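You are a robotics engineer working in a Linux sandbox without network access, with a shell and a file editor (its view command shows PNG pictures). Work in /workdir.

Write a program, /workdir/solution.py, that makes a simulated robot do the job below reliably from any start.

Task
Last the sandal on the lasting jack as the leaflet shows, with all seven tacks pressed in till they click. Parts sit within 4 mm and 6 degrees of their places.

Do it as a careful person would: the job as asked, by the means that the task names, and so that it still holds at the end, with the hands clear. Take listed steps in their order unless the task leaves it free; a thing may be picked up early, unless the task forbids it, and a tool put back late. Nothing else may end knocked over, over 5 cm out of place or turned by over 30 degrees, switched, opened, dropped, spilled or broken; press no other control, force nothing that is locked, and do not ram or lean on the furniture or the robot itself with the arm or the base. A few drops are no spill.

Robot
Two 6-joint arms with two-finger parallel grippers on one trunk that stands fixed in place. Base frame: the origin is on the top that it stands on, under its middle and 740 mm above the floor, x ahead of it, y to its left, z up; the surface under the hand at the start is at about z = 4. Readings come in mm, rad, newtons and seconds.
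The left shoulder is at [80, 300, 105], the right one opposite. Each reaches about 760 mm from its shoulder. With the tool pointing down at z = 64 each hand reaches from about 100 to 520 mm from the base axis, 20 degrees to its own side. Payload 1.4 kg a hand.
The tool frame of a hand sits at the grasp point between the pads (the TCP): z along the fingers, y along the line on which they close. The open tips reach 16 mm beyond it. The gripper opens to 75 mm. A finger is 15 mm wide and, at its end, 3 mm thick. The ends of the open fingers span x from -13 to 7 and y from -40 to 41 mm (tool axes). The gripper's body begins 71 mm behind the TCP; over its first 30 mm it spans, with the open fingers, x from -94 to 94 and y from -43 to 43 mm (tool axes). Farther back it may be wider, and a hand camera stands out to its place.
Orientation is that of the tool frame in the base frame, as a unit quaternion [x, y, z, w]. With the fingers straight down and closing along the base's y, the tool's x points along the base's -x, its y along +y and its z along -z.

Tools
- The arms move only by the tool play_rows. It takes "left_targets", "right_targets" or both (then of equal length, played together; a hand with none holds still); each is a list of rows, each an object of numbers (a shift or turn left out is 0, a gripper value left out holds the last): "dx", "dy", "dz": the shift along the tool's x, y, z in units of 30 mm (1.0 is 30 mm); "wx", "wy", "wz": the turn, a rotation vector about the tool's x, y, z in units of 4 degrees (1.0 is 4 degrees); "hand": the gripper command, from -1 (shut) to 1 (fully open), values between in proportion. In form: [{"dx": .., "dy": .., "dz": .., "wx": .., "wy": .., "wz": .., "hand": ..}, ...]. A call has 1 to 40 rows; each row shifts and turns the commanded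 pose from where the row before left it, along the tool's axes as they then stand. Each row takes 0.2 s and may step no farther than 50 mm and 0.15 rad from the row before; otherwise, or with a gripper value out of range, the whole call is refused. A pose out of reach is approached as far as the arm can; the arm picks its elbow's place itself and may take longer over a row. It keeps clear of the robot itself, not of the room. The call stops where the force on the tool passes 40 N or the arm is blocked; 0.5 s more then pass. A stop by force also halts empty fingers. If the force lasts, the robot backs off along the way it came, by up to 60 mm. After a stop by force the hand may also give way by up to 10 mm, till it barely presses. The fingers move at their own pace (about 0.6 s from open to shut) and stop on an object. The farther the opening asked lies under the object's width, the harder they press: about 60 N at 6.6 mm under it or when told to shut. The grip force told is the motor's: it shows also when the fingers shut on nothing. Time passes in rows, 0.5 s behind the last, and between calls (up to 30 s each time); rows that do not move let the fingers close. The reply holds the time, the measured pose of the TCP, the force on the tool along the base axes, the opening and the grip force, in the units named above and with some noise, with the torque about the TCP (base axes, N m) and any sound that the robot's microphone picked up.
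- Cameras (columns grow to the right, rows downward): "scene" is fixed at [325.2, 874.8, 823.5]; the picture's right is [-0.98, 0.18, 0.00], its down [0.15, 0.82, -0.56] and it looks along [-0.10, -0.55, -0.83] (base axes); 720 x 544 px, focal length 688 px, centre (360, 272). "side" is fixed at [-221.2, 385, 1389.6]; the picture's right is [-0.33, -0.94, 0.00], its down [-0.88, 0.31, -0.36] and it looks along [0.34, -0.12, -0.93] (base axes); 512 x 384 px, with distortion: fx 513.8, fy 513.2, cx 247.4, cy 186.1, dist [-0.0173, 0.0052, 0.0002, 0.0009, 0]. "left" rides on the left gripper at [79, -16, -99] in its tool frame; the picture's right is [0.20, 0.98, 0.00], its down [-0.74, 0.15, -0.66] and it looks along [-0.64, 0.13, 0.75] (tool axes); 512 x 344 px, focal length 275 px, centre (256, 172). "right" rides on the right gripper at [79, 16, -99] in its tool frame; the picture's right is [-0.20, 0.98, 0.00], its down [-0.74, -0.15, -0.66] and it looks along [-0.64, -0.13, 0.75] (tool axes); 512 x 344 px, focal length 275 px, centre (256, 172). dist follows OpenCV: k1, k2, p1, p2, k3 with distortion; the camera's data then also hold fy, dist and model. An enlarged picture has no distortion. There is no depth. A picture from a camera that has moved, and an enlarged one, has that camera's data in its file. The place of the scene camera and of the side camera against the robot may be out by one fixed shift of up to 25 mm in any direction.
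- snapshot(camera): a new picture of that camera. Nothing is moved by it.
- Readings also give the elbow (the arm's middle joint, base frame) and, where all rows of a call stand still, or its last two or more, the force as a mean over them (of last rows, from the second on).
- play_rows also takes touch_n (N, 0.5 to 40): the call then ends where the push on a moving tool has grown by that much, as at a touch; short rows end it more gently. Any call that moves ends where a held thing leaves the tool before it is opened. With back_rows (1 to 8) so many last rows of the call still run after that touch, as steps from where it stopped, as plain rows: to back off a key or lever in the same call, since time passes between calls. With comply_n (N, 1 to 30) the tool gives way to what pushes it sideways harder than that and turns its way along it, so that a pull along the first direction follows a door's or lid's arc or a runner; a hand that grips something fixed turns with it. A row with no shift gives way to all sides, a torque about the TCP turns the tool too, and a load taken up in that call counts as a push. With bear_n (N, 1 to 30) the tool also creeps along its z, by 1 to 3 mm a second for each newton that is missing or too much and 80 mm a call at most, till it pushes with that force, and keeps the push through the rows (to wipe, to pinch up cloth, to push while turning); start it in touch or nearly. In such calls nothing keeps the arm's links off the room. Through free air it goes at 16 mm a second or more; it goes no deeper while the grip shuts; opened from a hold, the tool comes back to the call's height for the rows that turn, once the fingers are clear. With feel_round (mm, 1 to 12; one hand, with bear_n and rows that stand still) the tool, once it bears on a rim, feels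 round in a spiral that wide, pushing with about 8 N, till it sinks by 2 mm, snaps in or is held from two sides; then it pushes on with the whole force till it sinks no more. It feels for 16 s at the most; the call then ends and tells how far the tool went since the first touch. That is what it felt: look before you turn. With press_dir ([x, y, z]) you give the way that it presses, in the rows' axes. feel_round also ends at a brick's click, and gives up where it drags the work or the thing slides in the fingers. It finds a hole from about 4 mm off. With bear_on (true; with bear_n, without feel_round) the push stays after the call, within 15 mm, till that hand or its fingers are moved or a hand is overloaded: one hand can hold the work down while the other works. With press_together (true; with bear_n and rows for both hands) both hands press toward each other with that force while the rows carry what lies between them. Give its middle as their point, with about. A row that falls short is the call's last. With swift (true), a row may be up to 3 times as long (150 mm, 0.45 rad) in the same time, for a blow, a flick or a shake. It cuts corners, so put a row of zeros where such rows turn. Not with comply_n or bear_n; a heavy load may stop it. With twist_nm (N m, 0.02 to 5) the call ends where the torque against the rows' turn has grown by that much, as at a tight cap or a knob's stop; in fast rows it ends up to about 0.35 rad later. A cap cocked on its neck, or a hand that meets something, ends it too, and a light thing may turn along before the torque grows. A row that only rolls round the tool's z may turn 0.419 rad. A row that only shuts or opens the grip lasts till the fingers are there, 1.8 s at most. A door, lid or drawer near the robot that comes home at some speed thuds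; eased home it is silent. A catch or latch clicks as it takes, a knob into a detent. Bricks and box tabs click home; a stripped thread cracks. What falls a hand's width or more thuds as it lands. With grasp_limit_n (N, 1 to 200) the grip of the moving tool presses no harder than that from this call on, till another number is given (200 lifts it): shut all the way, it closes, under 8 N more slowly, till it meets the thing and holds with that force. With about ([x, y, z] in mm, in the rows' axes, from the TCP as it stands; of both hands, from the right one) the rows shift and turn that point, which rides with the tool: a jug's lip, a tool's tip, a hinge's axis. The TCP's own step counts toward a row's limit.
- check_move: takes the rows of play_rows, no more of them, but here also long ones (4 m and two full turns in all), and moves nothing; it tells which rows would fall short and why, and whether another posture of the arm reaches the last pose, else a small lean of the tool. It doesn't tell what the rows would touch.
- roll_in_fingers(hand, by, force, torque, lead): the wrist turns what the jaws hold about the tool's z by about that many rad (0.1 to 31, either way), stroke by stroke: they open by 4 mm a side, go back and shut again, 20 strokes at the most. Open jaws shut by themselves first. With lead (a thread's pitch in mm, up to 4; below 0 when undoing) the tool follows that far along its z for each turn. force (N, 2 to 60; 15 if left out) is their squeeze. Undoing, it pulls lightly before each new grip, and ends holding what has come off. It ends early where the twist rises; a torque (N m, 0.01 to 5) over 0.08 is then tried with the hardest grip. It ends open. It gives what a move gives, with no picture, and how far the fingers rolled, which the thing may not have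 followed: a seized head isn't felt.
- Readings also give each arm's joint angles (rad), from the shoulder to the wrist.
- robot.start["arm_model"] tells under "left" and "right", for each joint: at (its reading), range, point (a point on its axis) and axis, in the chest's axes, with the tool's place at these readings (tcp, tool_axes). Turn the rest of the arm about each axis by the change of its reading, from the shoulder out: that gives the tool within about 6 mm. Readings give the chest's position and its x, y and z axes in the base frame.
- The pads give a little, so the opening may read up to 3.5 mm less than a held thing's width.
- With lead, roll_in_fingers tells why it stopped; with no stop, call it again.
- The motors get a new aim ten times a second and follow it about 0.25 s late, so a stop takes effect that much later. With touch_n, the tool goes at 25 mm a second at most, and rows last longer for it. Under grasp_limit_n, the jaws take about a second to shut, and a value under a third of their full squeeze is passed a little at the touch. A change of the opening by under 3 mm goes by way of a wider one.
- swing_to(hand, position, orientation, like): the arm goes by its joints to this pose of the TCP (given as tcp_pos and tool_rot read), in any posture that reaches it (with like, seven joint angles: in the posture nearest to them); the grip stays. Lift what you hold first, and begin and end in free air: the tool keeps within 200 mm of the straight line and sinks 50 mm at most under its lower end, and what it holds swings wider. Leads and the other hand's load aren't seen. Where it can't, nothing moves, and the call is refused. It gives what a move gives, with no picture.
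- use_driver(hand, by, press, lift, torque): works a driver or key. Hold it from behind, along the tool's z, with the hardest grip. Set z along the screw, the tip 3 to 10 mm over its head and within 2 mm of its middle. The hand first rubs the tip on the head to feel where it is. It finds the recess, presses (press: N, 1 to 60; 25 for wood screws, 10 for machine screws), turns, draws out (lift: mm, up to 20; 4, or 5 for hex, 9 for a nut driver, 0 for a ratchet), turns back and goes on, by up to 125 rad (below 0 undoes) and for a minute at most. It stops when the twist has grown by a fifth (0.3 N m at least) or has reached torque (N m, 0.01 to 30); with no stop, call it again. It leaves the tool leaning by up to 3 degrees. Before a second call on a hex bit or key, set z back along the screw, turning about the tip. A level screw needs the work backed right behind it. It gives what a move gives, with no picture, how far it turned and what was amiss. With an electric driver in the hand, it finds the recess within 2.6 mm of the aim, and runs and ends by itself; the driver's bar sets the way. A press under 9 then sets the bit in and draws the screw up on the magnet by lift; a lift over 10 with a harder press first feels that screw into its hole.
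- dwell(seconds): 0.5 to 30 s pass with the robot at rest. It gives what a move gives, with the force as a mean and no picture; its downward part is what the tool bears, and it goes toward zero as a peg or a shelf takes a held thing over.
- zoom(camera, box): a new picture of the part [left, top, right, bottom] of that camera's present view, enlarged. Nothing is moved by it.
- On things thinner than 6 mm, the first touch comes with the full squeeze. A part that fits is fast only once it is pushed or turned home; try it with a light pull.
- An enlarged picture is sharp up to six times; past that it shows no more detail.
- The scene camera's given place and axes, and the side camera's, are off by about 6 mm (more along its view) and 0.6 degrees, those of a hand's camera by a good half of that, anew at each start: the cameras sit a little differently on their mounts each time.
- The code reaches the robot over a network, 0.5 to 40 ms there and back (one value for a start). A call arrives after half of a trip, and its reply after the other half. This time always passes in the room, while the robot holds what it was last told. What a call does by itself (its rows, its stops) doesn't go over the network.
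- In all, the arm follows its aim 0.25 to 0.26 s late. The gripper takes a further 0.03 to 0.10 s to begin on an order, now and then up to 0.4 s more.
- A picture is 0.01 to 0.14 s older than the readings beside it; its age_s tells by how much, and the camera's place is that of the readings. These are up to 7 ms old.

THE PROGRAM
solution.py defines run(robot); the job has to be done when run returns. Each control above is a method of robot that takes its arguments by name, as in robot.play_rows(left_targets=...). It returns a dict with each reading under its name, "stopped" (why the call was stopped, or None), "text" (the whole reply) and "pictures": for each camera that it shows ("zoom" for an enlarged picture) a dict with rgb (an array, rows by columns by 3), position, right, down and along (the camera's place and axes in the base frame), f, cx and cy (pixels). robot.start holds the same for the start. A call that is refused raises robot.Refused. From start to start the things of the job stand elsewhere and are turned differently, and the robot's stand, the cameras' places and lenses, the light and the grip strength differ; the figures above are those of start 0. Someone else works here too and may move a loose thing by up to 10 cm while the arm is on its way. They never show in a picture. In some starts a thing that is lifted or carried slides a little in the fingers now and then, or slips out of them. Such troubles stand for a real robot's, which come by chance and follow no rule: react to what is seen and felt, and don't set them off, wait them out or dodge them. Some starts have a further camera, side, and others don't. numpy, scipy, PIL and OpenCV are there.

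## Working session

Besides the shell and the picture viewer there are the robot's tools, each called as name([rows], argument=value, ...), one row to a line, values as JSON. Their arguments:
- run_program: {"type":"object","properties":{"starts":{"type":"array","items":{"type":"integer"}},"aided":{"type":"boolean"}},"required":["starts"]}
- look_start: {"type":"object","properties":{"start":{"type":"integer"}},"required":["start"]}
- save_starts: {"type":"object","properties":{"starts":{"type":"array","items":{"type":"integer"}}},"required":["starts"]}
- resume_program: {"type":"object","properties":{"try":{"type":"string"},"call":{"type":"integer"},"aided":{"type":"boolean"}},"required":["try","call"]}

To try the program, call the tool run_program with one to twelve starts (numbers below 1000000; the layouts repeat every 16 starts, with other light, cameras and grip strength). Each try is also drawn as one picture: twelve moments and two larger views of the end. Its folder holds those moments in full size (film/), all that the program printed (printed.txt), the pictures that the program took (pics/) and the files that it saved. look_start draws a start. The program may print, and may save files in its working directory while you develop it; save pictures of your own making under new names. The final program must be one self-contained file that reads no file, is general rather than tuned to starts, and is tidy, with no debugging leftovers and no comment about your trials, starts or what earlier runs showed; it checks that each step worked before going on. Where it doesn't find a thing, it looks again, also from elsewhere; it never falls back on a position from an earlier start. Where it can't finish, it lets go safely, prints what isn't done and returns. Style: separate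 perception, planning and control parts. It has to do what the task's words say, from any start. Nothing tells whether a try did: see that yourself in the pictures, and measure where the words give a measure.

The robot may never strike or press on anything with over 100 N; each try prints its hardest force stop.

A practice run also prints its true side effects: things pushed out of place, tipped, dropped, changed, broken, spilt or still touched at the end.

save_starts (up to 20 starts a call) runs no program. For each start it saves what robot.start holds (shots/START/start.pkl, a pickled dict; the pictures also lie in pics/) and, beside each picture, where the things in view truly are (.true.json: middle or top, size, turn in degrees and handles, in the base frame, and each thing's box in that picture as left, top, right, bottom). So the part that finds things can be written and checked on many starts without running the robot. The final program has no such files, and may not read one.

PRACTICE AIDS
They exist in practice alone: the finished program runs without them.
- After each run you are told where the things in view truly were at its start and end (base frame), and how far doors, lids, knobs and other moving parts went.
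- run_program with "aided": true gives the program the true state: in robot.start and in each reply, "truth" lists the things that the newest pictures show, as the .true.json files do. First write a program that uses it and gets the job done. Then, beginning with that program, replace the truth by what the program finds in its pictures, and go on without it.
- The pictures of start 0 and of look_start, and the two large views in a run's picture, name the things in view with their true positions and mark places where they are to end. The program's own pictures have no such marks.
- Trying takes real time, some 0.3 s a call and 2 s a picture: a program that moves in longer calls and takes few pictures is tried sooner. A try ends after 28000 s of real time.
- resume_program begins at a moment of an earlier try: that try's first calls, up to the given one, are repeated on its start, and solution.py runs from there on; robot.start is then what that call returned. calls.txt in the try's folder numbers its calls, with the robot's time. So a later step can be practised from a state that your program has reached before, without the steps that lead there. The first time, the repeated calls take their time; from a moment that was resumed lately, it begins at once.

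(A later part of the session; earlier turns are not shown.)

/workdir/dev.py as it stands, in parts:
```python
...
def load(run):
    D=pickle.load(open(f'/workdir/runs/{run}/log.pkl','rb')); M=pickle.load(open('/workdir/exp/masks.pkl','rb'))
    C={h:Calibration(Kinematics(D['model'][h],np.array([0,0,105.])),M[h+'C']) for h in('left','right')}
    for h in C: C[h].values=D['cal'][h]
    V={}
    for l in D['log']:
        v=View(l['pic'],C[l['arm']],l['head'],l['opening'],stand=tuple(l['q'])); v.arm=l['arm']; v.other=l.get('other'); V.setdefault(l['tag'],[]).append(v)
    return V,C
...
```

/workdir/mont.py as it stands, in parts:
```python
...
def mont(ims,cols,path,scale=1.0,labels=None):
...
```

```bash
cd /workdir && cat dev.py m_last.py m_jack.py exp/base.py exp/e3.py truth.py mont.py
```

```text
import pickle,sys,time,os
import numpy as np
from mont import mont
import glob
_src=''.join(open(f).read() for f in sorted(glob.glob('/workdir/src/*.py'))); open('/tmp/all_%d.py'%os.getuid(),'w').write(_src); exec(compile(_src,'/tmp/all_%d.py'%os.getuid(),'exec'))
np.set_printoptions(suppress=True,precision=2,linewidth=170)
def load(run):
    D=pickle.load(open(f'/workdir/runs/{run}/log.pkl','rb')); M=pickle.load(open('/workdir/exp/masks.pkl','rb'))
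    C={h:Calibration(Kinematics(D['model'][h],np.array([0,0,105.])),M[h+'C']) for h in('left','right')}
    for h in C: C[h].values=D['cal'][h]
    V={}
    for l in D['log']:
        v=View(l['pic'],C[l['arm']],l['head'],l['opening'],stand=tuple(l['q'])); v.arm=l['arm']; v.other=l.get('other'); V.setdefault(l['tag'],[]).append(v)
    return V,C
def ortho(v,T,xr,yr,sc=4,step=10,gamma=0.7):
    """plane z=0 of frame T; x to the right, y up"""
    xs=np.arange(xr[0],xr[1],1/sc); ys=np.arange(yr[1],yr[0],-1/sc)
    G=np.stack(list(np.meshgrid(xs,ys))+[np.zeros((len(ys),len(xs)))],-1)
    p=v.project(apply(T,G)).astype(np.float32)
    im=cv2.remap(v.rgb,p[...,0],p[...,1],cv2.INTER_CUBIC); im=(255*(im/255.)**gamma).astype(np.uint8)
    o=im.copy()
    for x in range(int(np.ceil(xr[0]/step))*step,int(xr[1])+1,step):
        u=int(round((x-xr[0])*sc)); cv2.line(o,(u,0),(u,len(ys)),(255,255,0) if x==0 else (255,255,255),1)
        if x%(2*step)==0: cv2.putText(im,str(x),(u+1,len(ys)-3),0,0.35,(255,255,0),1); cv2.putText(o,str(x),(u+1,len(ys)-3),0,0.35,(255,255,0),1)
    for y in range(int(np.ceil(yr[0]/step))*step,int(yr[1])+1,step):
        u=int(round((yr[1]-y)*sc)); cv2.line(o,(0,u),(len(xs),u),(255,255,0) if y==0 else (255,255,255),1)
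        if y%(2*step)==0: cv2.putText(im,str(y),(1,u-2),0,0.35,(255,255,0),1); cv2.putText(o,str(y),(1,u-2),0,0.35,(255,255,0),1)
    return cv2.addWeighted(im,0.7,o,0.3,0)
def plane(o,x,y): return pose(o,np.column_stack([x,y,np.cross(x,y)]))

def overlay(v,items,up=1,gamma=0.8,crop=None):
    im=(255*(v.rgb/255.)**gamma).astype(np.uint8)
    if up!=1: im=cv2.resize(im,None,fx=up,fy=up,interpolation=cv2.INTER_CUBIC)
    cols=[(255,0,255),(0,255,255),(255,255,0),(255,128,0),(0,0,255),(255,255,255)]; P=[]
    for k,(m,T) in enumerate(items):
        o=Outline(m,T,v,spacing=4/up)
        for p in np.round((o.pixels+0.5)*up-0.5).astype(int): im[p[1],p[0]]=cols[k%6]; im[min(p[1]+1,len(im)-1),p[0]]=cols[k%6]; P.append(p)
    return im
def tri(views,pix):
    return nearest_point(np.array([v.pose[:3,3] for v in views]),np.array([v.rays(p) for v,p in zip(views,pix)]))
def shapefit(build,P,scenes,levels=(4,3,2,1.3,0.9,0.6,0.45),psig=3.0,sig=None,posesig=(5,5,5,.1,.1,.1),slip=(0.5,0.1),reg=None,verbose=True,spacing=4,minpx=2.0):
    """scenes: list of [T, views, (builder override)]; P dict of params (arrays ok). returns P, poses, slips"""
    keys=list(P); shp={k:np.shape(P[k]) for k in keys}
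    x=np.concatenate([np.ravel(P[k]).astype(float) for k in keys]); x0=x.copy()
    ps=np.concatenate([np.full(np.size(P[k]),1.0)*np.ravel((sig or {}).get(k,psig)) for k in keys])
    def un(x):
        o={};i=0
        for k in keys:
            n=int(np.prod(shp[k])); o[k]=x[i:i+n].reshape(shp[k]) if shp[k] else x[i]; i+=n
        return o
    Ts=[s[0].copy() for s in scenes]; T0=[t.copy() for t in Ts]
    VV=[(si,v) for si,s in enumerate(scenes) for v in s[1]]
    st=list(dict.fromkeys((si,v.stand) for si,v in VV)); slips=np.zeros((len(st),6))
    n=len(x); N=n+6*len(Ts)+6*len(st)
    for level in levels:
        found=[]; m0=build(un(x)); D=np.array([(build(un(x+0.01*np.eye(n)[i])).points-m0.points)/0.01 for i in range(n)]); xs=x.copy()
        for si,v in VV:
            k=st.index((si,v.stand)); T=Ts[si]@twist(slips[k])
            o=Outline(m0,T,v,scenes[si][2] if len(scenes[si])>2 else (),spacing=spacing)
            if len(o.points)<5: continue
            px=max(level*v.f/np.median(o.depth),minpx)
            found.append((si,v,k,o,px,D[:,o.ends[:,0]]*(1-o.share)+D[:,o.ends[:,1]]*o.share)+o.profiles(v,px*1.3))
        for narrow in (.55,.45,.38,.32):
            H=np.zeros((N,N)); g=np.zeros(N); good=cnt=0; ms=[]
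            for si,v,k,o,px,Dp,where,strength in found:
                tc=inv(v.pose)@Ts[si]@twist(slips[k]); pts=o.points+np.einsum('i,ipk->pk',x-xs,Dp); c=apply(tc,pts); flat=c[:,:2]/c[:,2:]
                moved=((v.f*flat+v.centre-o.pixels)*o.normals).sum(1)
                miss,w,best=pull_to_edges(where,strength,moved,narrow*px)
                push=v.f/c[:,2:]*np.c_[o.normals,-(o.normals*flat).sum(1)]@tc[:3,:3]
                J=np.zeros((len(c),N)); J[:,:n]=np.einsum('pk,ipk->pi',push,Dp); J6=np.c_[push,np.cross(pts,push)]
                J[:,n+6*si:n+6*si+6]=J6; j=n+6*len(Ts)+6*k; J[:,j:j+6]=J6
                ms+=list((miss*c[:,2]/v.f)[w>0.6]); w=w/(narrow*px*1.5)**2; H+=(J.T*w)@J; g+=(J.T*w)@miss; good+=np.minimum(best*2,1).sum(); cnt+=len(c)
            pw=np.r_[1/ps**2,np.tile(1/np.array(posesig)**2,len(Ts)),np.tile(1/np.array([slip[0]+.3]*3+[slip[1]*DEG]*3)**2,len(st))]
            pr=np.r_[x-x0,np.concatenate([np.r_[(inv(a)@b)[:3,3],rotvec(inv(a)@b)] for a,b in zip(T0,Ts)]),slips.ravel()]
            H+=np.diag(pw); g+=pw*pr
            if reg:
                r0=reg(un(x)); Jr=np.array([(reg(un(x+0.01*np.eye(n)[i]))-r0)/0.01 for i in range(n)]).T; H[:n,:n]+=Jr.T@Jr; g[:n]+=Jr.T@r0
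            d=-np.linalg.solve(H,g); x=x+d[:n]
            for i in range(len(Ts)): Ts[i]=Ts[i]@twist(d[n+6*i:n+6*i+6])
            slips+=d[n+6*len(Ts):].reshape(-1,6)
    sd=un(np.sqrt(np.diag(np.linalg.inv(H)))[:n]); P=un(x)
    if verbose:
        print('support %.2f rms %.3f slips'%(good/cnt,np.std(ms)),slips[:,:3].std(0))
        print('; '.join(f'{k}={np.round(P[k],2).tolist()}'+('?' if np.max(sd[k])>0.4 else '') for k in keys))
        for T in Ts: print('pose',T[:3,3],Rotation.from_matrix(T[:3,:3]).as_euler('xyz',degrees=True))
    return P,Ts,{(si,id(v)):Ts[si]@twist(slips[st.index((si,v.stand))]) for si,v in VV}
from dev import *
V,C=load('007_start6'); W,_=load('006_start6'); U,_=load('007_start12'); U2,_=load('006_start12'); Q,_=load('007_start10')
xs=np.array([0,5,12,22,45,70,85,100,115,130,145,160,180,200,214,222,226.])
w=np.array([9,16,21,25,26,26,26.5,28,32,36,38.5,38.5,36,31.5,26,21,16.])
h=np.array([66,73,76,76,76,76,71,60,50,44,39,35,30,24,19,14,9.])
FR=np.array([0,.2,.45,.68,.85,.96,1.])
prof=np.array([np.interp(x,[70,120],[a,b]) for x in xs for a,b in zip([1,.96,.88,.78,.68,.58,.55],[1,.98,.88,.7,.48,.25,.05])]).reshape(len(xs),-1)
def body(p):
    R=[]
    for x,hh,ys in zip(p['xs'],p['h'],p['y']):
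        half=[(x,y,-f*hh) for f,y in zip(FR,ys)]
        R.append(half+[(a,-b,c) for a,b,c in half[::-1]])
    return loft(R)
def build(p):
    m=body(p)
    for x,y in zip(p['hx'],p['hy']):
        for s in (1,-1): m=m+drawn(circle(x,s*y,0.05,p['hr'],12))
    m=m+drawn(circle(p['tx'],0,0.05,p['hr'],12))
    for x in p['px']: m=m+turned(x,0,[(0,p['pr']),(p['pz'][0],p['pr']),(p['pz'][1],0.5)],8)
    for x in p['sx']:
        for r in p['sr']: m=m+drawn(circle(x,0,-p['h'][4]-0.1,r,16),-Z)
    return m
P=dict(xs=xs,h=h,y=prof*w[:,None],hx=[33.5,137.5,182],hy=[15.7,26.5,23.7],tx=208,hr=1.8,px=[62,105.5],pr=1.8,pz=[5,8],sx=[26,65],sr=[5,8])
def T0(c,yaw,R): 
    R=rot(Z*yaw*DEG)@R; return pose(np.array(c)-R@[113,0,-35],R)
def best(cands,views):
    m=build(P); fs=[fit_shape(m,T,views[::2],14) for T in cands]; print([round(f.support,2) for f in fs]); return max(fs,key=lambda f:f.support).pose
if __name__=='__main__':
  if os.path.exists('m_last.pkl'): P,Ts=pickle.load(open('m_last.pkl','rb'))
  else:
    Ts=[best([T0([417,137,56],-88.5,np.eye(3))],V['last']),best([T0([268,303,27],-164,rot(Y*23*DEG))],Q['last']),best([T0([531,195,29],-104,rot(X*s*76*DEG)) for s in(1,-1)],U['last'])]
  def reg(p):
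    y=p['y']/p['y'][:,:1]; x=xs; 
    d2=lambda a:np.diff(np.diff(a,axis=0)/np.diff(x).reshape(-1,*[1]*(a.ndim-1)),axis=0)
    yy=p['y']; sl=np.diff(yy,axis=1)/np.diff(FR)
    return np.r_[d2(y).ravel()/0.0012,d2(p['h'])/0.25,(p['h'][2:6]-p['h'][4])/0.05,np.maximum(np.diff(sl,axis=1),0).ravel()/1.5,np.maximum(sl,0).ravel()/0.5,np.maximum(0.3-yy[:,-1],0)*20]
  sc=[[Ts[0],V['last']+W['last']],[Ts[1],Q['last']],[Ts[2],U['last']+U2['last']]]
  P,Ts,S=shapefit(build,P,sc,levels=eval(sys.argv[1]),sig=dict(xs=np.r_[.01,[1]*3,[.01]*2,2,[.01]*6,1,1,1,2],h=6,y=4,sx=6),reg=reg,verbose=True,spacing=5)
  pickle.dump((P,Ts),open('m_last.pkl','wb'))
  m=build(P); mont([overlay(sc[s][1][i],[(m,S[s,id(sc[s][1][i])])]) for s,i in ((0,1),(0,4),(0,7),(1,3),(1,9),(1,15),(2,1),(2,2),(2,3))],3,'pics/a.png')
from dev import *
V,C=load('007_start6'); W,_=load('006_start6')
def build(p):
    m=box(p['bx'],p['by'],[0,p['bh']])+box(p['rx'],[-p['ry'],p['ry']],p['rz'])+box(p['kx'],[-p['ky'],p['ky']],[p['rz'][1],p['kz']])
    m=m+drawn([(p['lx'][i],p['ly'][j],p['bh']+0.3) for i,j in((0,0),(1,0),(1,1),(0,1))])
    for x,z in((-p['px'],p['pz'][0]),(p['px'],p['pz'][1])): m=m+turned(x,0,[(p['rz'][1],p['pr']),(z-p['ph'],p['pr']),(z,p['pt'])],12)
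    for x in p['ox']:
        for y in p['oy']: m=m+turned(x,y,[(p['bh'],p['or']),(p['oz'],p['or'])],8)
    m=m+turned(p['cx'],0,[(p['bh'],p['cr'][0]),(p['bh']+8,p['cr'][1]),(p['rz'][0],p['cr'][2])],16)
    return m
P=dict(bx=[-65,65],by=[-50,40],bh=8,rx=[-37,75],ry=14,rz=[52,60],kx=[62,72],ky=11,kz=85,lx=[-44,45],ly=[-47,-31],px=21,pz=[96,81],ph=4,pr=5,pt=3,ox=[-52,53],oy=[-19,29],oz=11,cx=0,cr=[26,18,14]); P['or']=4.3
T=pose([274,40,0],rot(Z*(-88.5*DEG)))
P,Ts,S=shapefit(build,P,[[T,V['jack']+W['jack']]],levels=(2.5,2,1.3,0.9,0.6,0.6),posesig=(5,5,.01,1e-4,1e-4,.1))
m=build(P); mont([overlay(v,[(m,S[0,id(v)])]) for v in (V['jack'][i] for i in (2,4,5,6,8,9))],3,'pics/a.png')

import pickle, time
class XArm:
    def __init__(s, robot, name, log):
        s.r, s.n, s.log = robot, name, log
        s.k = Kinematics(robot.start["arm_model"][name], np.array([0,0,105.]))
        s.take(robot.start); s.cmd = s.T.copy()
    def take(s, r):
        s.last=r
        s.q = np.array(r[s.n+"_joint angles"])[Kinematics.JOINTS]
        s.T = pose(r[s.n+"_tcp_pos"], Rotation.from_quat(r[s.n+"_tool_rot"]).as_matrix())
    def rows(s, poses):
        out=[]
        for P in poses:
            D = inv(s.cmd) @ P; w = rotvec(D)/(4*DEG); d = D[:3,3]/30
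            out.append(dict(dx=d[0],dy=d[1],dz=d[2],wx=w[0],wy=w[1],wz=w[2])); s.cmd = P
        return [{k:float(v) for k,v in r.items()} for r in out]
    def play(s, rows, **kw):
        for i in range(0,len(rows),40):
            r = s.r.play_rows(**{s.n+"_targets":rows[i:i+40]}, **kw); s.take(r)
            if r['stopped']: print('STOP',r['stopped'])
            if 'short' in r['text']: print([l for l in r['text'].split('\n') if 'short' in l])
        return r
    def joints(s, q, hand=None):
        q0 = s.k.inverse(s.cmd)
        P = s.k.forward(q0+np.linspace(0,1,50)[:,None]*(q-q0))
        g = np.array([gap(a,b) for a,b in zip(P[:-1],P[1:])])
        n = int(max(g[:,0].max()*49/48, g[:,1].max()*49/0.145))+1
        rows = s.rows(list(s.k.forward(q0+np.linspace(0,1,n+1)[1:,None]*(q-q0))))
        if hand is not None: rows[0]['hand']=hand
        return s.play(rows)
    def line(s, T, step=45, hand=None, **kw):
        d,a = gap(s.cmd,T); n=int(max(d/step,a/0.14))+1
        A=s.cmd.copy()
        rows=s.rows([blend(A,T,(i+1)/n) for i in range(n)])
        if hand is not None: rows[0]['hand']=hand
        return s.play(rows, **kw)
    def shot(s, tag, box=None, cam=None):
        cam=cam or s.n
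        r = s.r.snapshot(camera=cam) if box is None else s.r.zoom(camera=cam, box=[float(b) for b in box])
        p = r['pictures'][cam if box is None else 'zoom']
        s.log.append(dict(tag=tag, arm=s.n, cam=cam, q=s.q.copy(), T=s.T.copy(), cmd=s.cmd.copy(), pic=p, opening=s.last[s.n+'_opening'], truth=r.get('truth')))
        return p
def campose(p):
    return pose(p['position'], Rotation.from_matrix(np.column_stack([p['right'],p['down'],p['along']])).as_matrix())

import os
LOG=open('log.txt','w')
def say(*a): print(*a,file=LOG,flush=True)
GP=np.array([[0,y,16] for y in(-40,40)]+[[x,y,z] for x in(-94,0,100) for y in(-60,60) for z in(-71,-115)]+[[-44+x,y,z] for x in(-45,45) for y in(-45,45) for z in(-150,-215)])
def run(robot):
    M=pickle.load(open('/workdir/exp/masks.pkl','rb'))
    log=[]; t0=time.time()
    A={h:XArm(robot,h,log) for h in ('left','right')}
    C={h:Calibration(A[h].k,M[h+'C']) for h in A}
    park=np.array([-0.5,0.1,1.4,1.0,1.57,0])
    for h in A: A[h].joints(park)
    V=[]
    def go(a,q,**kw):
        q0=a.q.copy(); a.joints(q,**kw); a.head=np.sign(a.q-q0)
    def shot(a,tag,box=None):
        p=a.shot(tag,box); log[-1]['head']=a.head; return View(p,C[a.n],a.head,75)
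    for h in A:
        for q in M['q'][h]: go(A[h],q); V.append(shot(A[h],'v'))
        A[h].joints(park)
    say(calibrate(V,lambda v:M['left' if v.calibration is C['left'] else 'right']))
    th=robot.start['truth']
    th=th['things'] if isinstance(th,dict) else th
    get=lambda n:[np.array(t['centre']) for t in th if n in t['name']]
    last=get('last')[0]; ins=get('insole')[0]
    on_stand=abs(last[2]-56)<2
    tacks=sorted(get('tack'),key=lambda p:np.linalg.norm(p-[200,100,0]))
    if on_stand: jobs=[('jack',np.array([275,40,55.]),85,12),('last',last,120,10),('heel',get('heel piece')[0],38,12),('shank',get('shank')[0],38,3),('tack',tacks[0],16,5)]
    elif last[1]>250: jobs=[('last',last,120,16),('toe',get('toe band')[0],48,10),('stand',np.array([423,165,25.]),70,4)]
    else: jobs=[('vamp',get('vamp')[0],48,14),('toe',get('toe band')[0],48,12),('heel',get('heel piece')[0],38,8),('last',last,120,8)]
    def floor(G): return np.where(np.minimum(np.hypot(G[...,0]-last[0],G[...,1]-last[1])-40,np.hypot(G[...,0]-275,G[...,1]-40))<110,128,78)
    rng=np.random.default_rng(2)
    cur=None
    for name,c,rad,n in jobs:
        cands=[]
        for h in A:
            a=A[h]; N=40000
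            dirs=unit(rng.normal(size=(N,3))); dirs[:,2]=abs(dirs[:,2]); dist=rng.uniform(130+rad,230+1.2*rad,N)
            aim=unit(np.c_[rng.uniform(-.35,.35,N),rng.uniform(-.55,-.2,N),np.ones(N)])
            def fr(z,y):
                x=unit(np.cross(y,z)); return np.stack([x,np.cross(z,x),z],-1)
            cam=np.tile(np.eye(4),(N,1,1)); cam[:,:3,:3]=fr(-dirs,rng.normal(size=(N,3)))@np.swapaxes(fr(aim,Y),1,2); cam[:,:3,3]=c+dirs*dist[:,None]
            T=cam@inv(C[h].mount()); q=C[h].joints(T); ok=a.k.margin(q)>0.08; q,T,cam=q[ok],T[ok],cam[ok]
            d=np.einsum('nji,nj->ni',cam[:,:3,:3],c-cam[:,:3,3]); dist=np.linalg.norm(d,axis=1)
            u,v=d[:,0]/d[:,2],d[:,1]/d[:,2]
            G=np.einsum('nij,kj->nki',T[:,:3,:3],GP)+T[:,None,:3,3]
            ok=(d[:,2]>0)&(abs(u)<0.35)&(v>-0.6+rad/dist*0.8)&(v<-0.17-min(rad,60)/dist*0.6)&(dist<230+1.2*rad)&((G[:,:,2]-floor(G)).min(1)>0)&((G[:,:,0]-0.25*G[:,:,2]).max(1)<500)&(np.hypot(G[:,:,0],G[:,:,1]).min(1)>120)&(G[:,:,0].min(1)>-20)
            ok&=np.hypot(G[:,:,0]-60,abs(G[:,:,1])-300).min(1)>120
            for i in np.where(ok)[0]: cands.append((h,q[i],unit(cam[i,:3,3]-c)))
        say(name,len(cands))
        if not cands: continue
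        D=np.array([x[2] for x in cands]); pick=[int(D[:,2].argmax())]
        while len(pick)<min(n,len(D)): pick.append(int((D@D[pick].T).max(1).argmin()))
        for h in sorted(A,key=lambda h:h!=cur):
            qs=[cands[i][1] for i in pick if cands[i][0]==h]; a=A[h]
            if qs and cur not in(None,h): A[cur].joints(np.r_[A[cur].q[0],park[1:]]); A[cur].joints(park)
            while qs:
                cur=h; q=qs.pop(int(np.argmin([np.abs(q-a.q).max() for q in qs])))
                def low(q0,q1):
                    T=a.k.forward(q0+np.linspace(0,1,20)[:,None]*(q1-q0)); G=np.einsum('nij,kj->nki',T[:,:3,:3],GP)+T[:,None,:3,3]
                    return (G[:,:,2]-floor(G)).min()<-8 or (G[:,:,0]-0.25*G[:,:,2]).max()>510 or np.hypot(G[:,:,0],G[:,:,1]).min()<110
                if low(a.q,q):
                    mid=(a.q+q)/2; mid[1:4]=[-0.05,1.25,0.9]
                    if low(a.q,mid) or low(mid,q): say('skip'); continue
                    a.joints(mid)
                go(a,q); v=shot(a,'v2')
                uv=v.project(c)+0.5; r=275*rad/np.linalg.norm(v.pose[:3,3]-c)*1.15
                r=max(r,29); shot(a,name,[max(uv[0]-r*1.49,0),max(uv[1]-r,0),min(uv[0]+r*1.49,512),min(uv[1]+r,344)])
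        say(name,time.time()-t0)
    A[cur].joints(np.r_[A[cur].q[0],park[1:]]); A[cur].joints(park)
    if on_stand:
        a,b=A['left'],A['right']
        go(a,C['left'].joints(frame_zy([330,130,240],[0.8,0,-0.6],Y)))
        ctr=apply(C['left'].tool(a.q),[-20,0,-50])
        N=20000; dirs=unit(rng.normal(size=(N,3))*[.15,0,.15]+[0,-1,0.1]); aim=unit(np.c_[rng.uniform(-.2,.2,N),rng.uniform(-.38,-.34,N),np.ones(N)])
        cam=np.tile(np.eye(4),(N,1,1)); cam[:,:3,:3]=fr(-dirs,rng.normal(size=(N,3)))@np.swapaxes(fr(aim,Y),1,2); cam[:,:3,3]=ctr+dirs*400
        T=cam@inv(C['right'].mount()); q=C['right'].joints(T); G=np.einsum('nij,kj->nki',T[:,:3,:3],GP)+T[:,None,:3,3]
        sc=np.where((G[:,:,2].min(1)>140)&(G[:,:,0].max(1)<540),b.k.margin(q),-9); say('view',sc.max())
        go(b,q[sc.argmax()]); q0=a.q.copy()
        for hand in (1,-1):
          for r in np.array([-1.57,-0.8,0,0.8,1.57])*hand:
            q0[5]=r; go(a,q0,hand=hand); a.play([{}]); Tl=C['left'].tool(a.q)
            v=shot(b,'g'); log[-1]['other']=Tl
            for pt,rad in (([-10,0,-50],100),([-5,0,-15],45)):
                uv=v.project(apply(Tl,pt))+0.5; r=275*rad/400
                shot(b,'gz',[max(uv[0]-r*1.49,0),max(uv[1]-r,0),min(uv[0]+r*1.49,512),min(uv[1]+r,344)]); log[-1]['other']=Tl
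    pickle.dump(dict(log=log,cal={h:C[h].values for h in C},model=robot.start['arm_model']),open('log.pkl','wb'))
import json,glob
def truth(s):
    T={}
    best=[]
    for f in glob.glob(f'shots/{s}/pics/000_*.true.json'):
        t=json.load(open(f))['things']
        if len(t)>len(best): best=t
    return best
if __name__=='__main__':
  for s in range(16):
    print('--',s)
    for t in truth(s):
        if t['name'] in('left slotted sole','padded heel pin','pegged heel'): continue
        print('  ',t['name'][:12],[int(x) for x in t['centre']],'y',int(t['yaw']),'t',t['tilt'],[int(x) for x in t['foot_top_z']], *[ (k,v) for k,v in t.items() if k not in('name','centre','yaw','tilt','foot_top_z','box','size')], end=';' if 'tack' in t['name'] else '\n')
    print()
import numpy as np, cv2
from PIL import Image
def mont(ims,cols,path,scale=1.0,labels=None):
    h=max(i.shape[0] for i in ims); w=max(i.shape[1] for i in ims)
    rows=(len(ims)+cols-1)//cols
    M=np.zeros((rows*h,cols*w,3),np.uint8)
    for k,i in enumerate(ims):
        if i.ndim==2: i=np.dstack([i]*3)
        i=np.ascontiguousarray(i).copy()
        if labels is not None: cv2.putText(i,str(labels[k]),(4,16),0,0.55,(255,255,0),1)
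        M[k//cols*h:k//cols*h+i.shape[0],k%cols*w:k%cols*w+i.shape[1]]=i
    if scale!=1: M=cv2.resize(M,None,fx=scale,fy=scale,interpolation=cv2.INTER_AREA)
    Image.fromarray(M).save(path)
```

```bash
cd /workdir && ls runs runs/007_start6 start0/pics && cat shots/6/pics/000_scene.true.json | head -c 3500
```

```text
runs:
002_start13
003_start13
004_start6
005_start22
005_start6
006_start12
006_start6
007_start10
007_start12
007_start6

runs/007_start6:
calls.txt
film
film.png
log.pkl
log.txt
pics
printed.txt
solution.py

start0/pics:
000_left.json
000_left.png
000_right.json
000_right.png
000_scene.json
000_scene.png
000_side.json
000_side.png
{"time_s": 0.0, "things": [{"name": "flat-soled last", "centre": [423.0, 127.0, 56.0], "size": [226.0, 78.0, 82.0], "yaw": -90.0, "tilt": 0, "foot_top_z": [15.0, 97.0], "box": [296, 153, 423, 246]}, {"name": "punched insole", "centre": [413.0, -143.0, 15.0], "size": [226.0, 78.0, 2.0], "yaw": -90.0, "tilt": 0, "foot_top_z": [14.0, 17.0], "box": [426, 288, 562, 365]}, {"name": "short shank", "centre": [333.0, -18.0, 1.0], "size": [64.0, 16.0, 2.0], "yaw": -94.0, "tilt": 0, "foot_top_z": [0.0, 2.0], "box": [364, 308, 404, 344]}, {"name": "pink vamp strap", "centre": [292.0, -116.0, 14.0], "size": [24.0, 85.0, 54.0], "yaw": 157.0, "tilt": 85, "foot_top_z": [-2.0, 29.0], "box": [379, 357, 446, 423]}, {"name": "glitter toe band", "centre": [247.0, -94.0, 16.0], "size": [22.0, 84.0, 37.0], "yaw": -119.0, "tilt": 13, "foot_top_z": [-5.0, 36.0], "box": [347, 374, 415, 410]}, {"name": "gold heel piece", "centre": [126.0, 201.0, 14.0], "size": [52.0, 59.0, 29.0], "yaw": -40.0, "tilt": 0, "foot_top_z": [0.0, 29.0], "box": [140, 291, 185, 339]}, {"name": "lasting tack", "centre": [491.0, 29.0, 6.0], "size": [12.0, 12.0, 26.0], "yaw": -154.0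, "tilt": 90, "foot_top_z": [0.0, 12.0], "box": [424, 237, 442, 246]}, {"name": "lasting tack", "centre": [175.0, 60.0, 6.0], "size": [12.0, 12.0, 26.0], "yaw": -174.0, "tilt": 90, "foot_top_z": [0.0, 12.0], "box": [248, 351, 265, 366]}, {"name": "lasting tack", "centre": [86.0, -80.0, 6.0], "size": [12.0, 12.0, 26.0], "yaw": -27.0, "tilt": 90, "foot_top_z": [0.0, 12.0], "box": [273, 470, 285, 492]}, {"name": "lasting tack", "centre": [348.0, 113.0, 6.0], "size": [12.0, 12.0, 26.0], "yaw": 103.0, "tilt": 90, "foot_top_z": [0.0, 12.0], "box": [320, 256, 333, 271]}, {"name": "lasting tack", "centre": [265.0, 315.0, 6.0], "size": [12.0, 12.0, 26.0], "yaw": 150.0, "tilt": 90, "foot_top_z": [0.0, 12.0], "box": [190, 215, 199, 229]}, {"name": "lasting tack", "centre": [464.0, 275.0, 6.0], "size": [12.0, 12.0, 26.0], "yaw": 139.0, "tilt": 90, "foot_top_z": [0.0, 12.0]}, {"name": "lasting tack", "centre": [117.0, 114.0, 6.0], "size": [12.0, 12.0, 26.0], "yaw": -50.0, "tilt": 90, "foot_top_z": [0.0, 12.0], "box": [191, 353, 202, 373]}, {"name": "jewel stud", "centre": [438.0, -394.0, 22.0], "size": [20.0, 20.0, 16.0], "yaw": 0.0, "tilt": 0, "foot_top_z": [14.0, 30.0], "box": [669, 440, 688, 458]}, {"name": "bent shank", "centre": [258.0, -372.0, 35.0], "size": [103.0, 15.0, 34.0], "yaw": 0.0, "tilt": 0, "foot_top_z": [17.0, 52.0], "box": [571, 511, 607, 544]}, {"name": "tall silver strap", "centre": [470.0, -462.0, 34.0], "size": [24.0, 70.0, 55.0], "yaw": 0.0, "tilt": 0, "foot_top_z": [6.0, 61.0], "box": [712, 447, 720, 461]}]}
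```

View /workdir/start0/pics/000_scene.png

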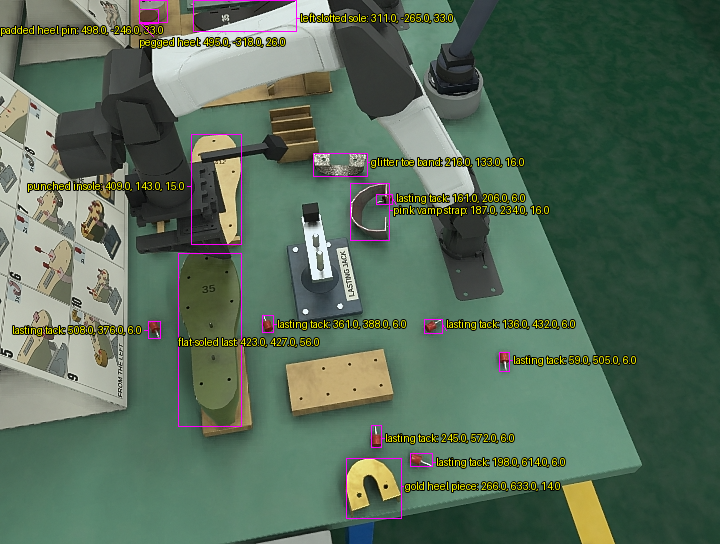

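```bash
cd /workdir && cat > /tmp/v1.py <<'E'
from dev import *
U,_=load('007_start12'); V,_=load('007_start6'); Q,_=load('007_start10')
print({k:len(v) for k,v in U.items()},{k:len(v) for k,v in V.items()},{k:len(v) for k,v in Q.items()})
g=lambda v:(255*(v.rgb/255.)**0.75).astype(np.uint8)
mont([g(v) for v in U['vamp'][:12]],3,'pics/a.png',labels=list(range(12)))
E
PYTHONPATH=. python /tmp/v1.py
```

```text
Traceback (most recent call last):
  File "/tmp/v1.py", line 1, in <module>
    from dev import *
  File "/workdir/dev.py", line 3, in <module>
    from mont import mont
  File "/workdir/mont.py", line 1, in <module>
    import numpy as np, cv2
ModuleNotFoundError: No module named 'cv2'
```

View /workdir/pics/a.png

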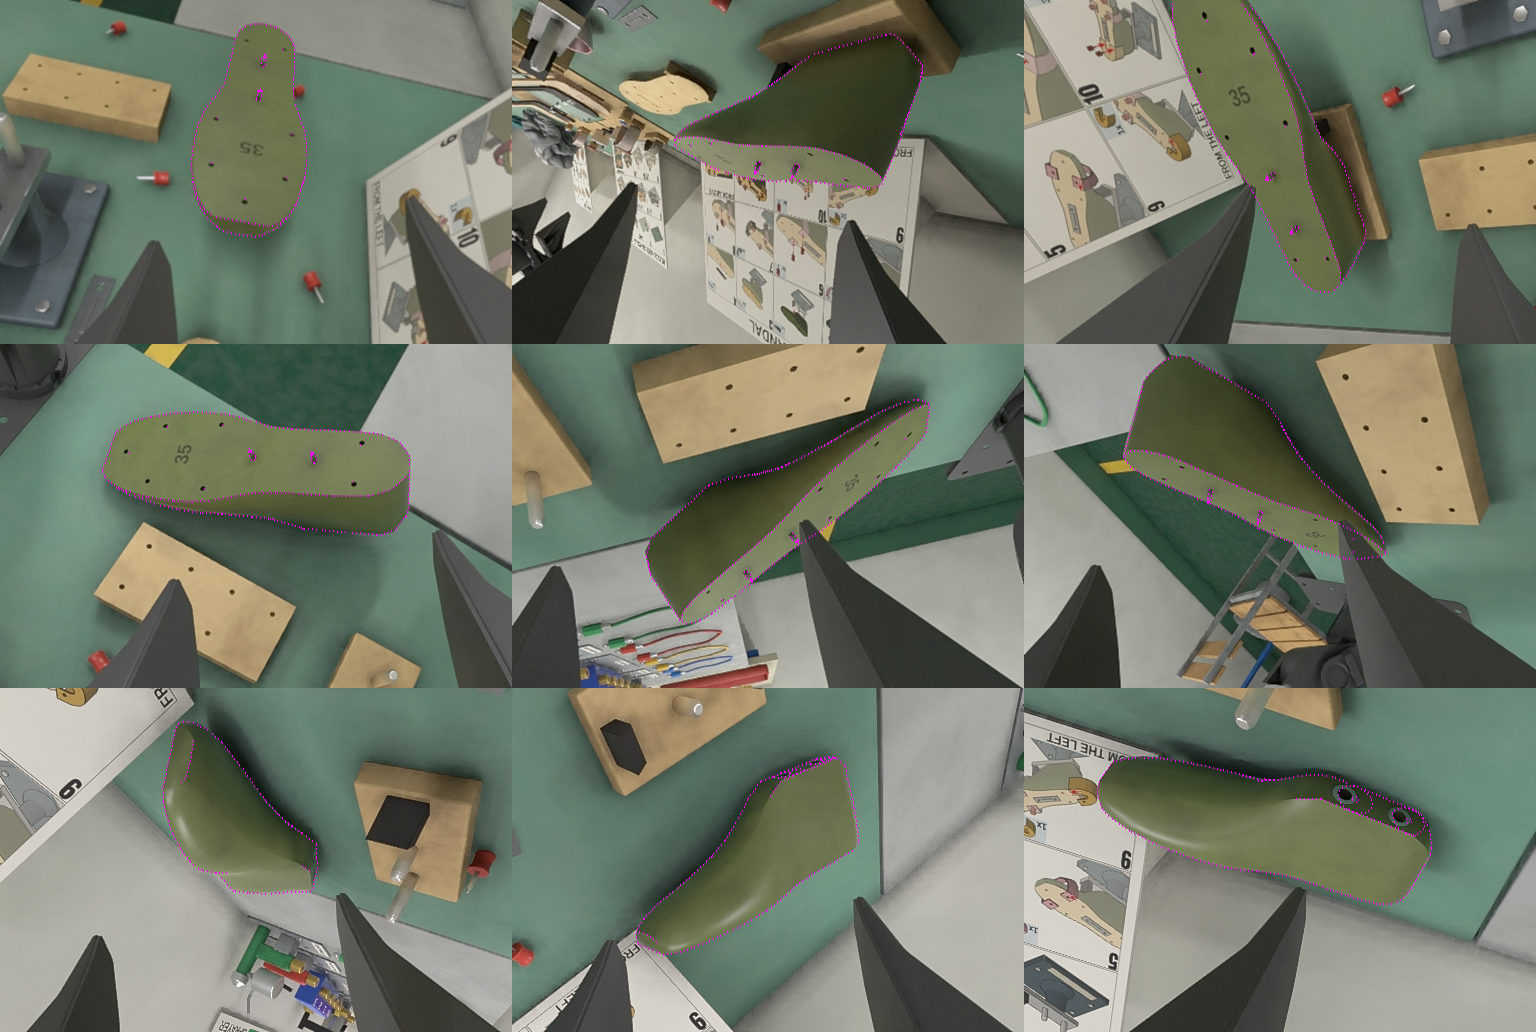

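```bash
cd /workdir && python - < /tmp/v1.py
```

```text
{'v': 16, 'v2': 37, 'vamp': 12, 'toe': 9, 'heel': 8, 'last': 8} {'v': 16, 'v2': 33, 'jack': 12, 'last': 10, 'heel': 7, 'shank': 3, 'tack': 1, 'g': 10, 'gz': 20} {'v': 16, 'v2': 29, 'last': 16, 'toe': 9, 'stand': 4}
```

View /workdir/pics/a.png

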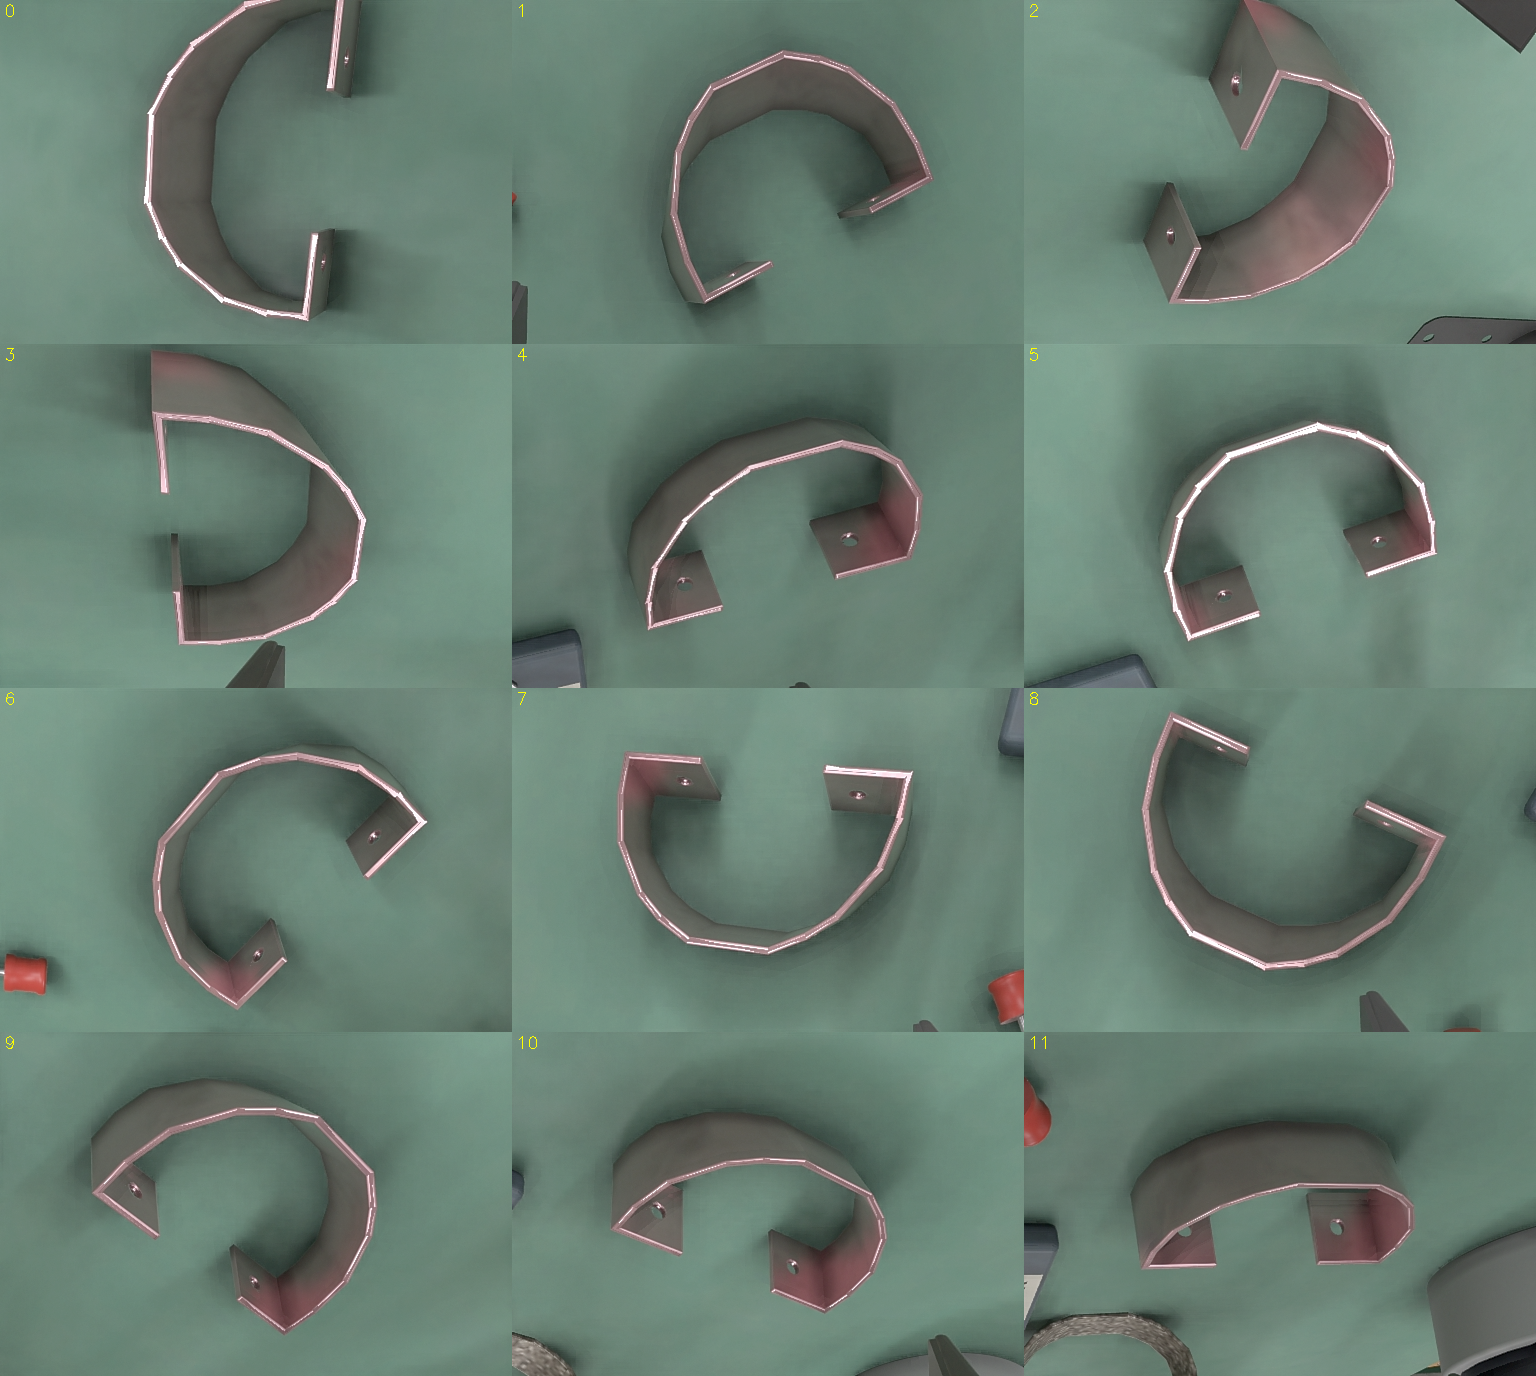

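```bash
cd /workdir && python truth.py | grep -A8 -E '^-- (12|10|6)$' | cut -c1-200; python - <<'E'
from dev import *
U,_=load('007_start12'); V,_=load('007_start6'); Q,_=load('007_start10')
g=lambda v:(255*(v.rgb/255.)**0.75).astype(np.uint8)
mont([g(v) for v in U['toe'][:6]+Q['toe'][:6]],3,'pics/a.png',labels=list(range(12)))
mont([g(v) for v in U['heel'][:6]+V['heel'][:6]],3,'pics/b.png',labels=list(range(12)))
E
```

```text
-- 6
   flat-soled l [423, 127, 56] y -90 t 0 [15, 97]
   punched inso [413, -143, 15] y -90 t 0 [14, 17]
   short shank [333, -18, 1] y -94 t 0 [0, 2]
   pink vamp st [292, -116, 14] y 157 t 85 [-2, 29]
   glitter toe  [247, -94, 16] y -119 t 13 [-5, 36]
   gold heel pi [126, 201, 14] y -40 t 0 [0, 29]
   lasting tack [491, 29, 6] y -154 t 90 [0, 12];   lasting tack [175, 60, 6] y -174 t 90 [0, 12];   lasting tack [86, -80, 6] y -27 t 90 [0, 12];   lasting tack [348, 113, 6] y 103 t 90 [0, 12];   la
   bent shank [258, -372, 35] y 0 t 0 [17, 52]
--
-- 10
   flat-soled l [273, 297, 27] y -165 t 23 [-56, 109]
   punched inso [413, -143, 15] y -90 t 0 [14, 17]
   short shank [416, -252, 18] y -117 t 0 [17, 19]
   pink vamp st [268, -119, 12] y -145 t 90 [0, 24]
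   glitter toe  [159, -196, 16] y -24 t 13 [-5, 36]
   gold heel pi [161, 55, 14] y -26 t 0 [0, 29]
   lasting tack [518, 78, 6] y 51 t 90 [0, 12];   lasting tack [322, -81, 6] y 128 t 90 [0, 12];   lasting tack [246, 122, 6] y -115 t 90 [0, 12];   lasting tack [459, 151, 6] y 0 t 90 [-1, 13];   las
   bent shank [258, -372, 35] y 0 t 0 [17, 52]
--
-- 12
   flat-soled l [535, 186, 29] y -105 t 76 [-28, 86]
   punched inso [413, -143, 15] y -90 t 0 [14, 17]
   short shank [420, 43, 1] y -17 t 0 [0, 2]
   pink vamp st [167, -79, 12] y -87 t 90 [0, 24]
   glitter toe  [193, 70, 16] y 94 t 13 [-5, 36]
   gold heel pi [314, 294, 14] y -119 t 0 [0, 29]
   lasting tack [254, -107, 6] y -147 t 90 [0, 12];   lasting tack [315, 130, 6] y -148 t 90 [0, 12];   lasting tack [385, 184, 13] y -143 t 180 [0, 26];   lasting tack [500, 0, 6] y 102 t 90 [0, 12];
   bent shank [258, -372, 35] y 0 t 0 [17, 52]
```

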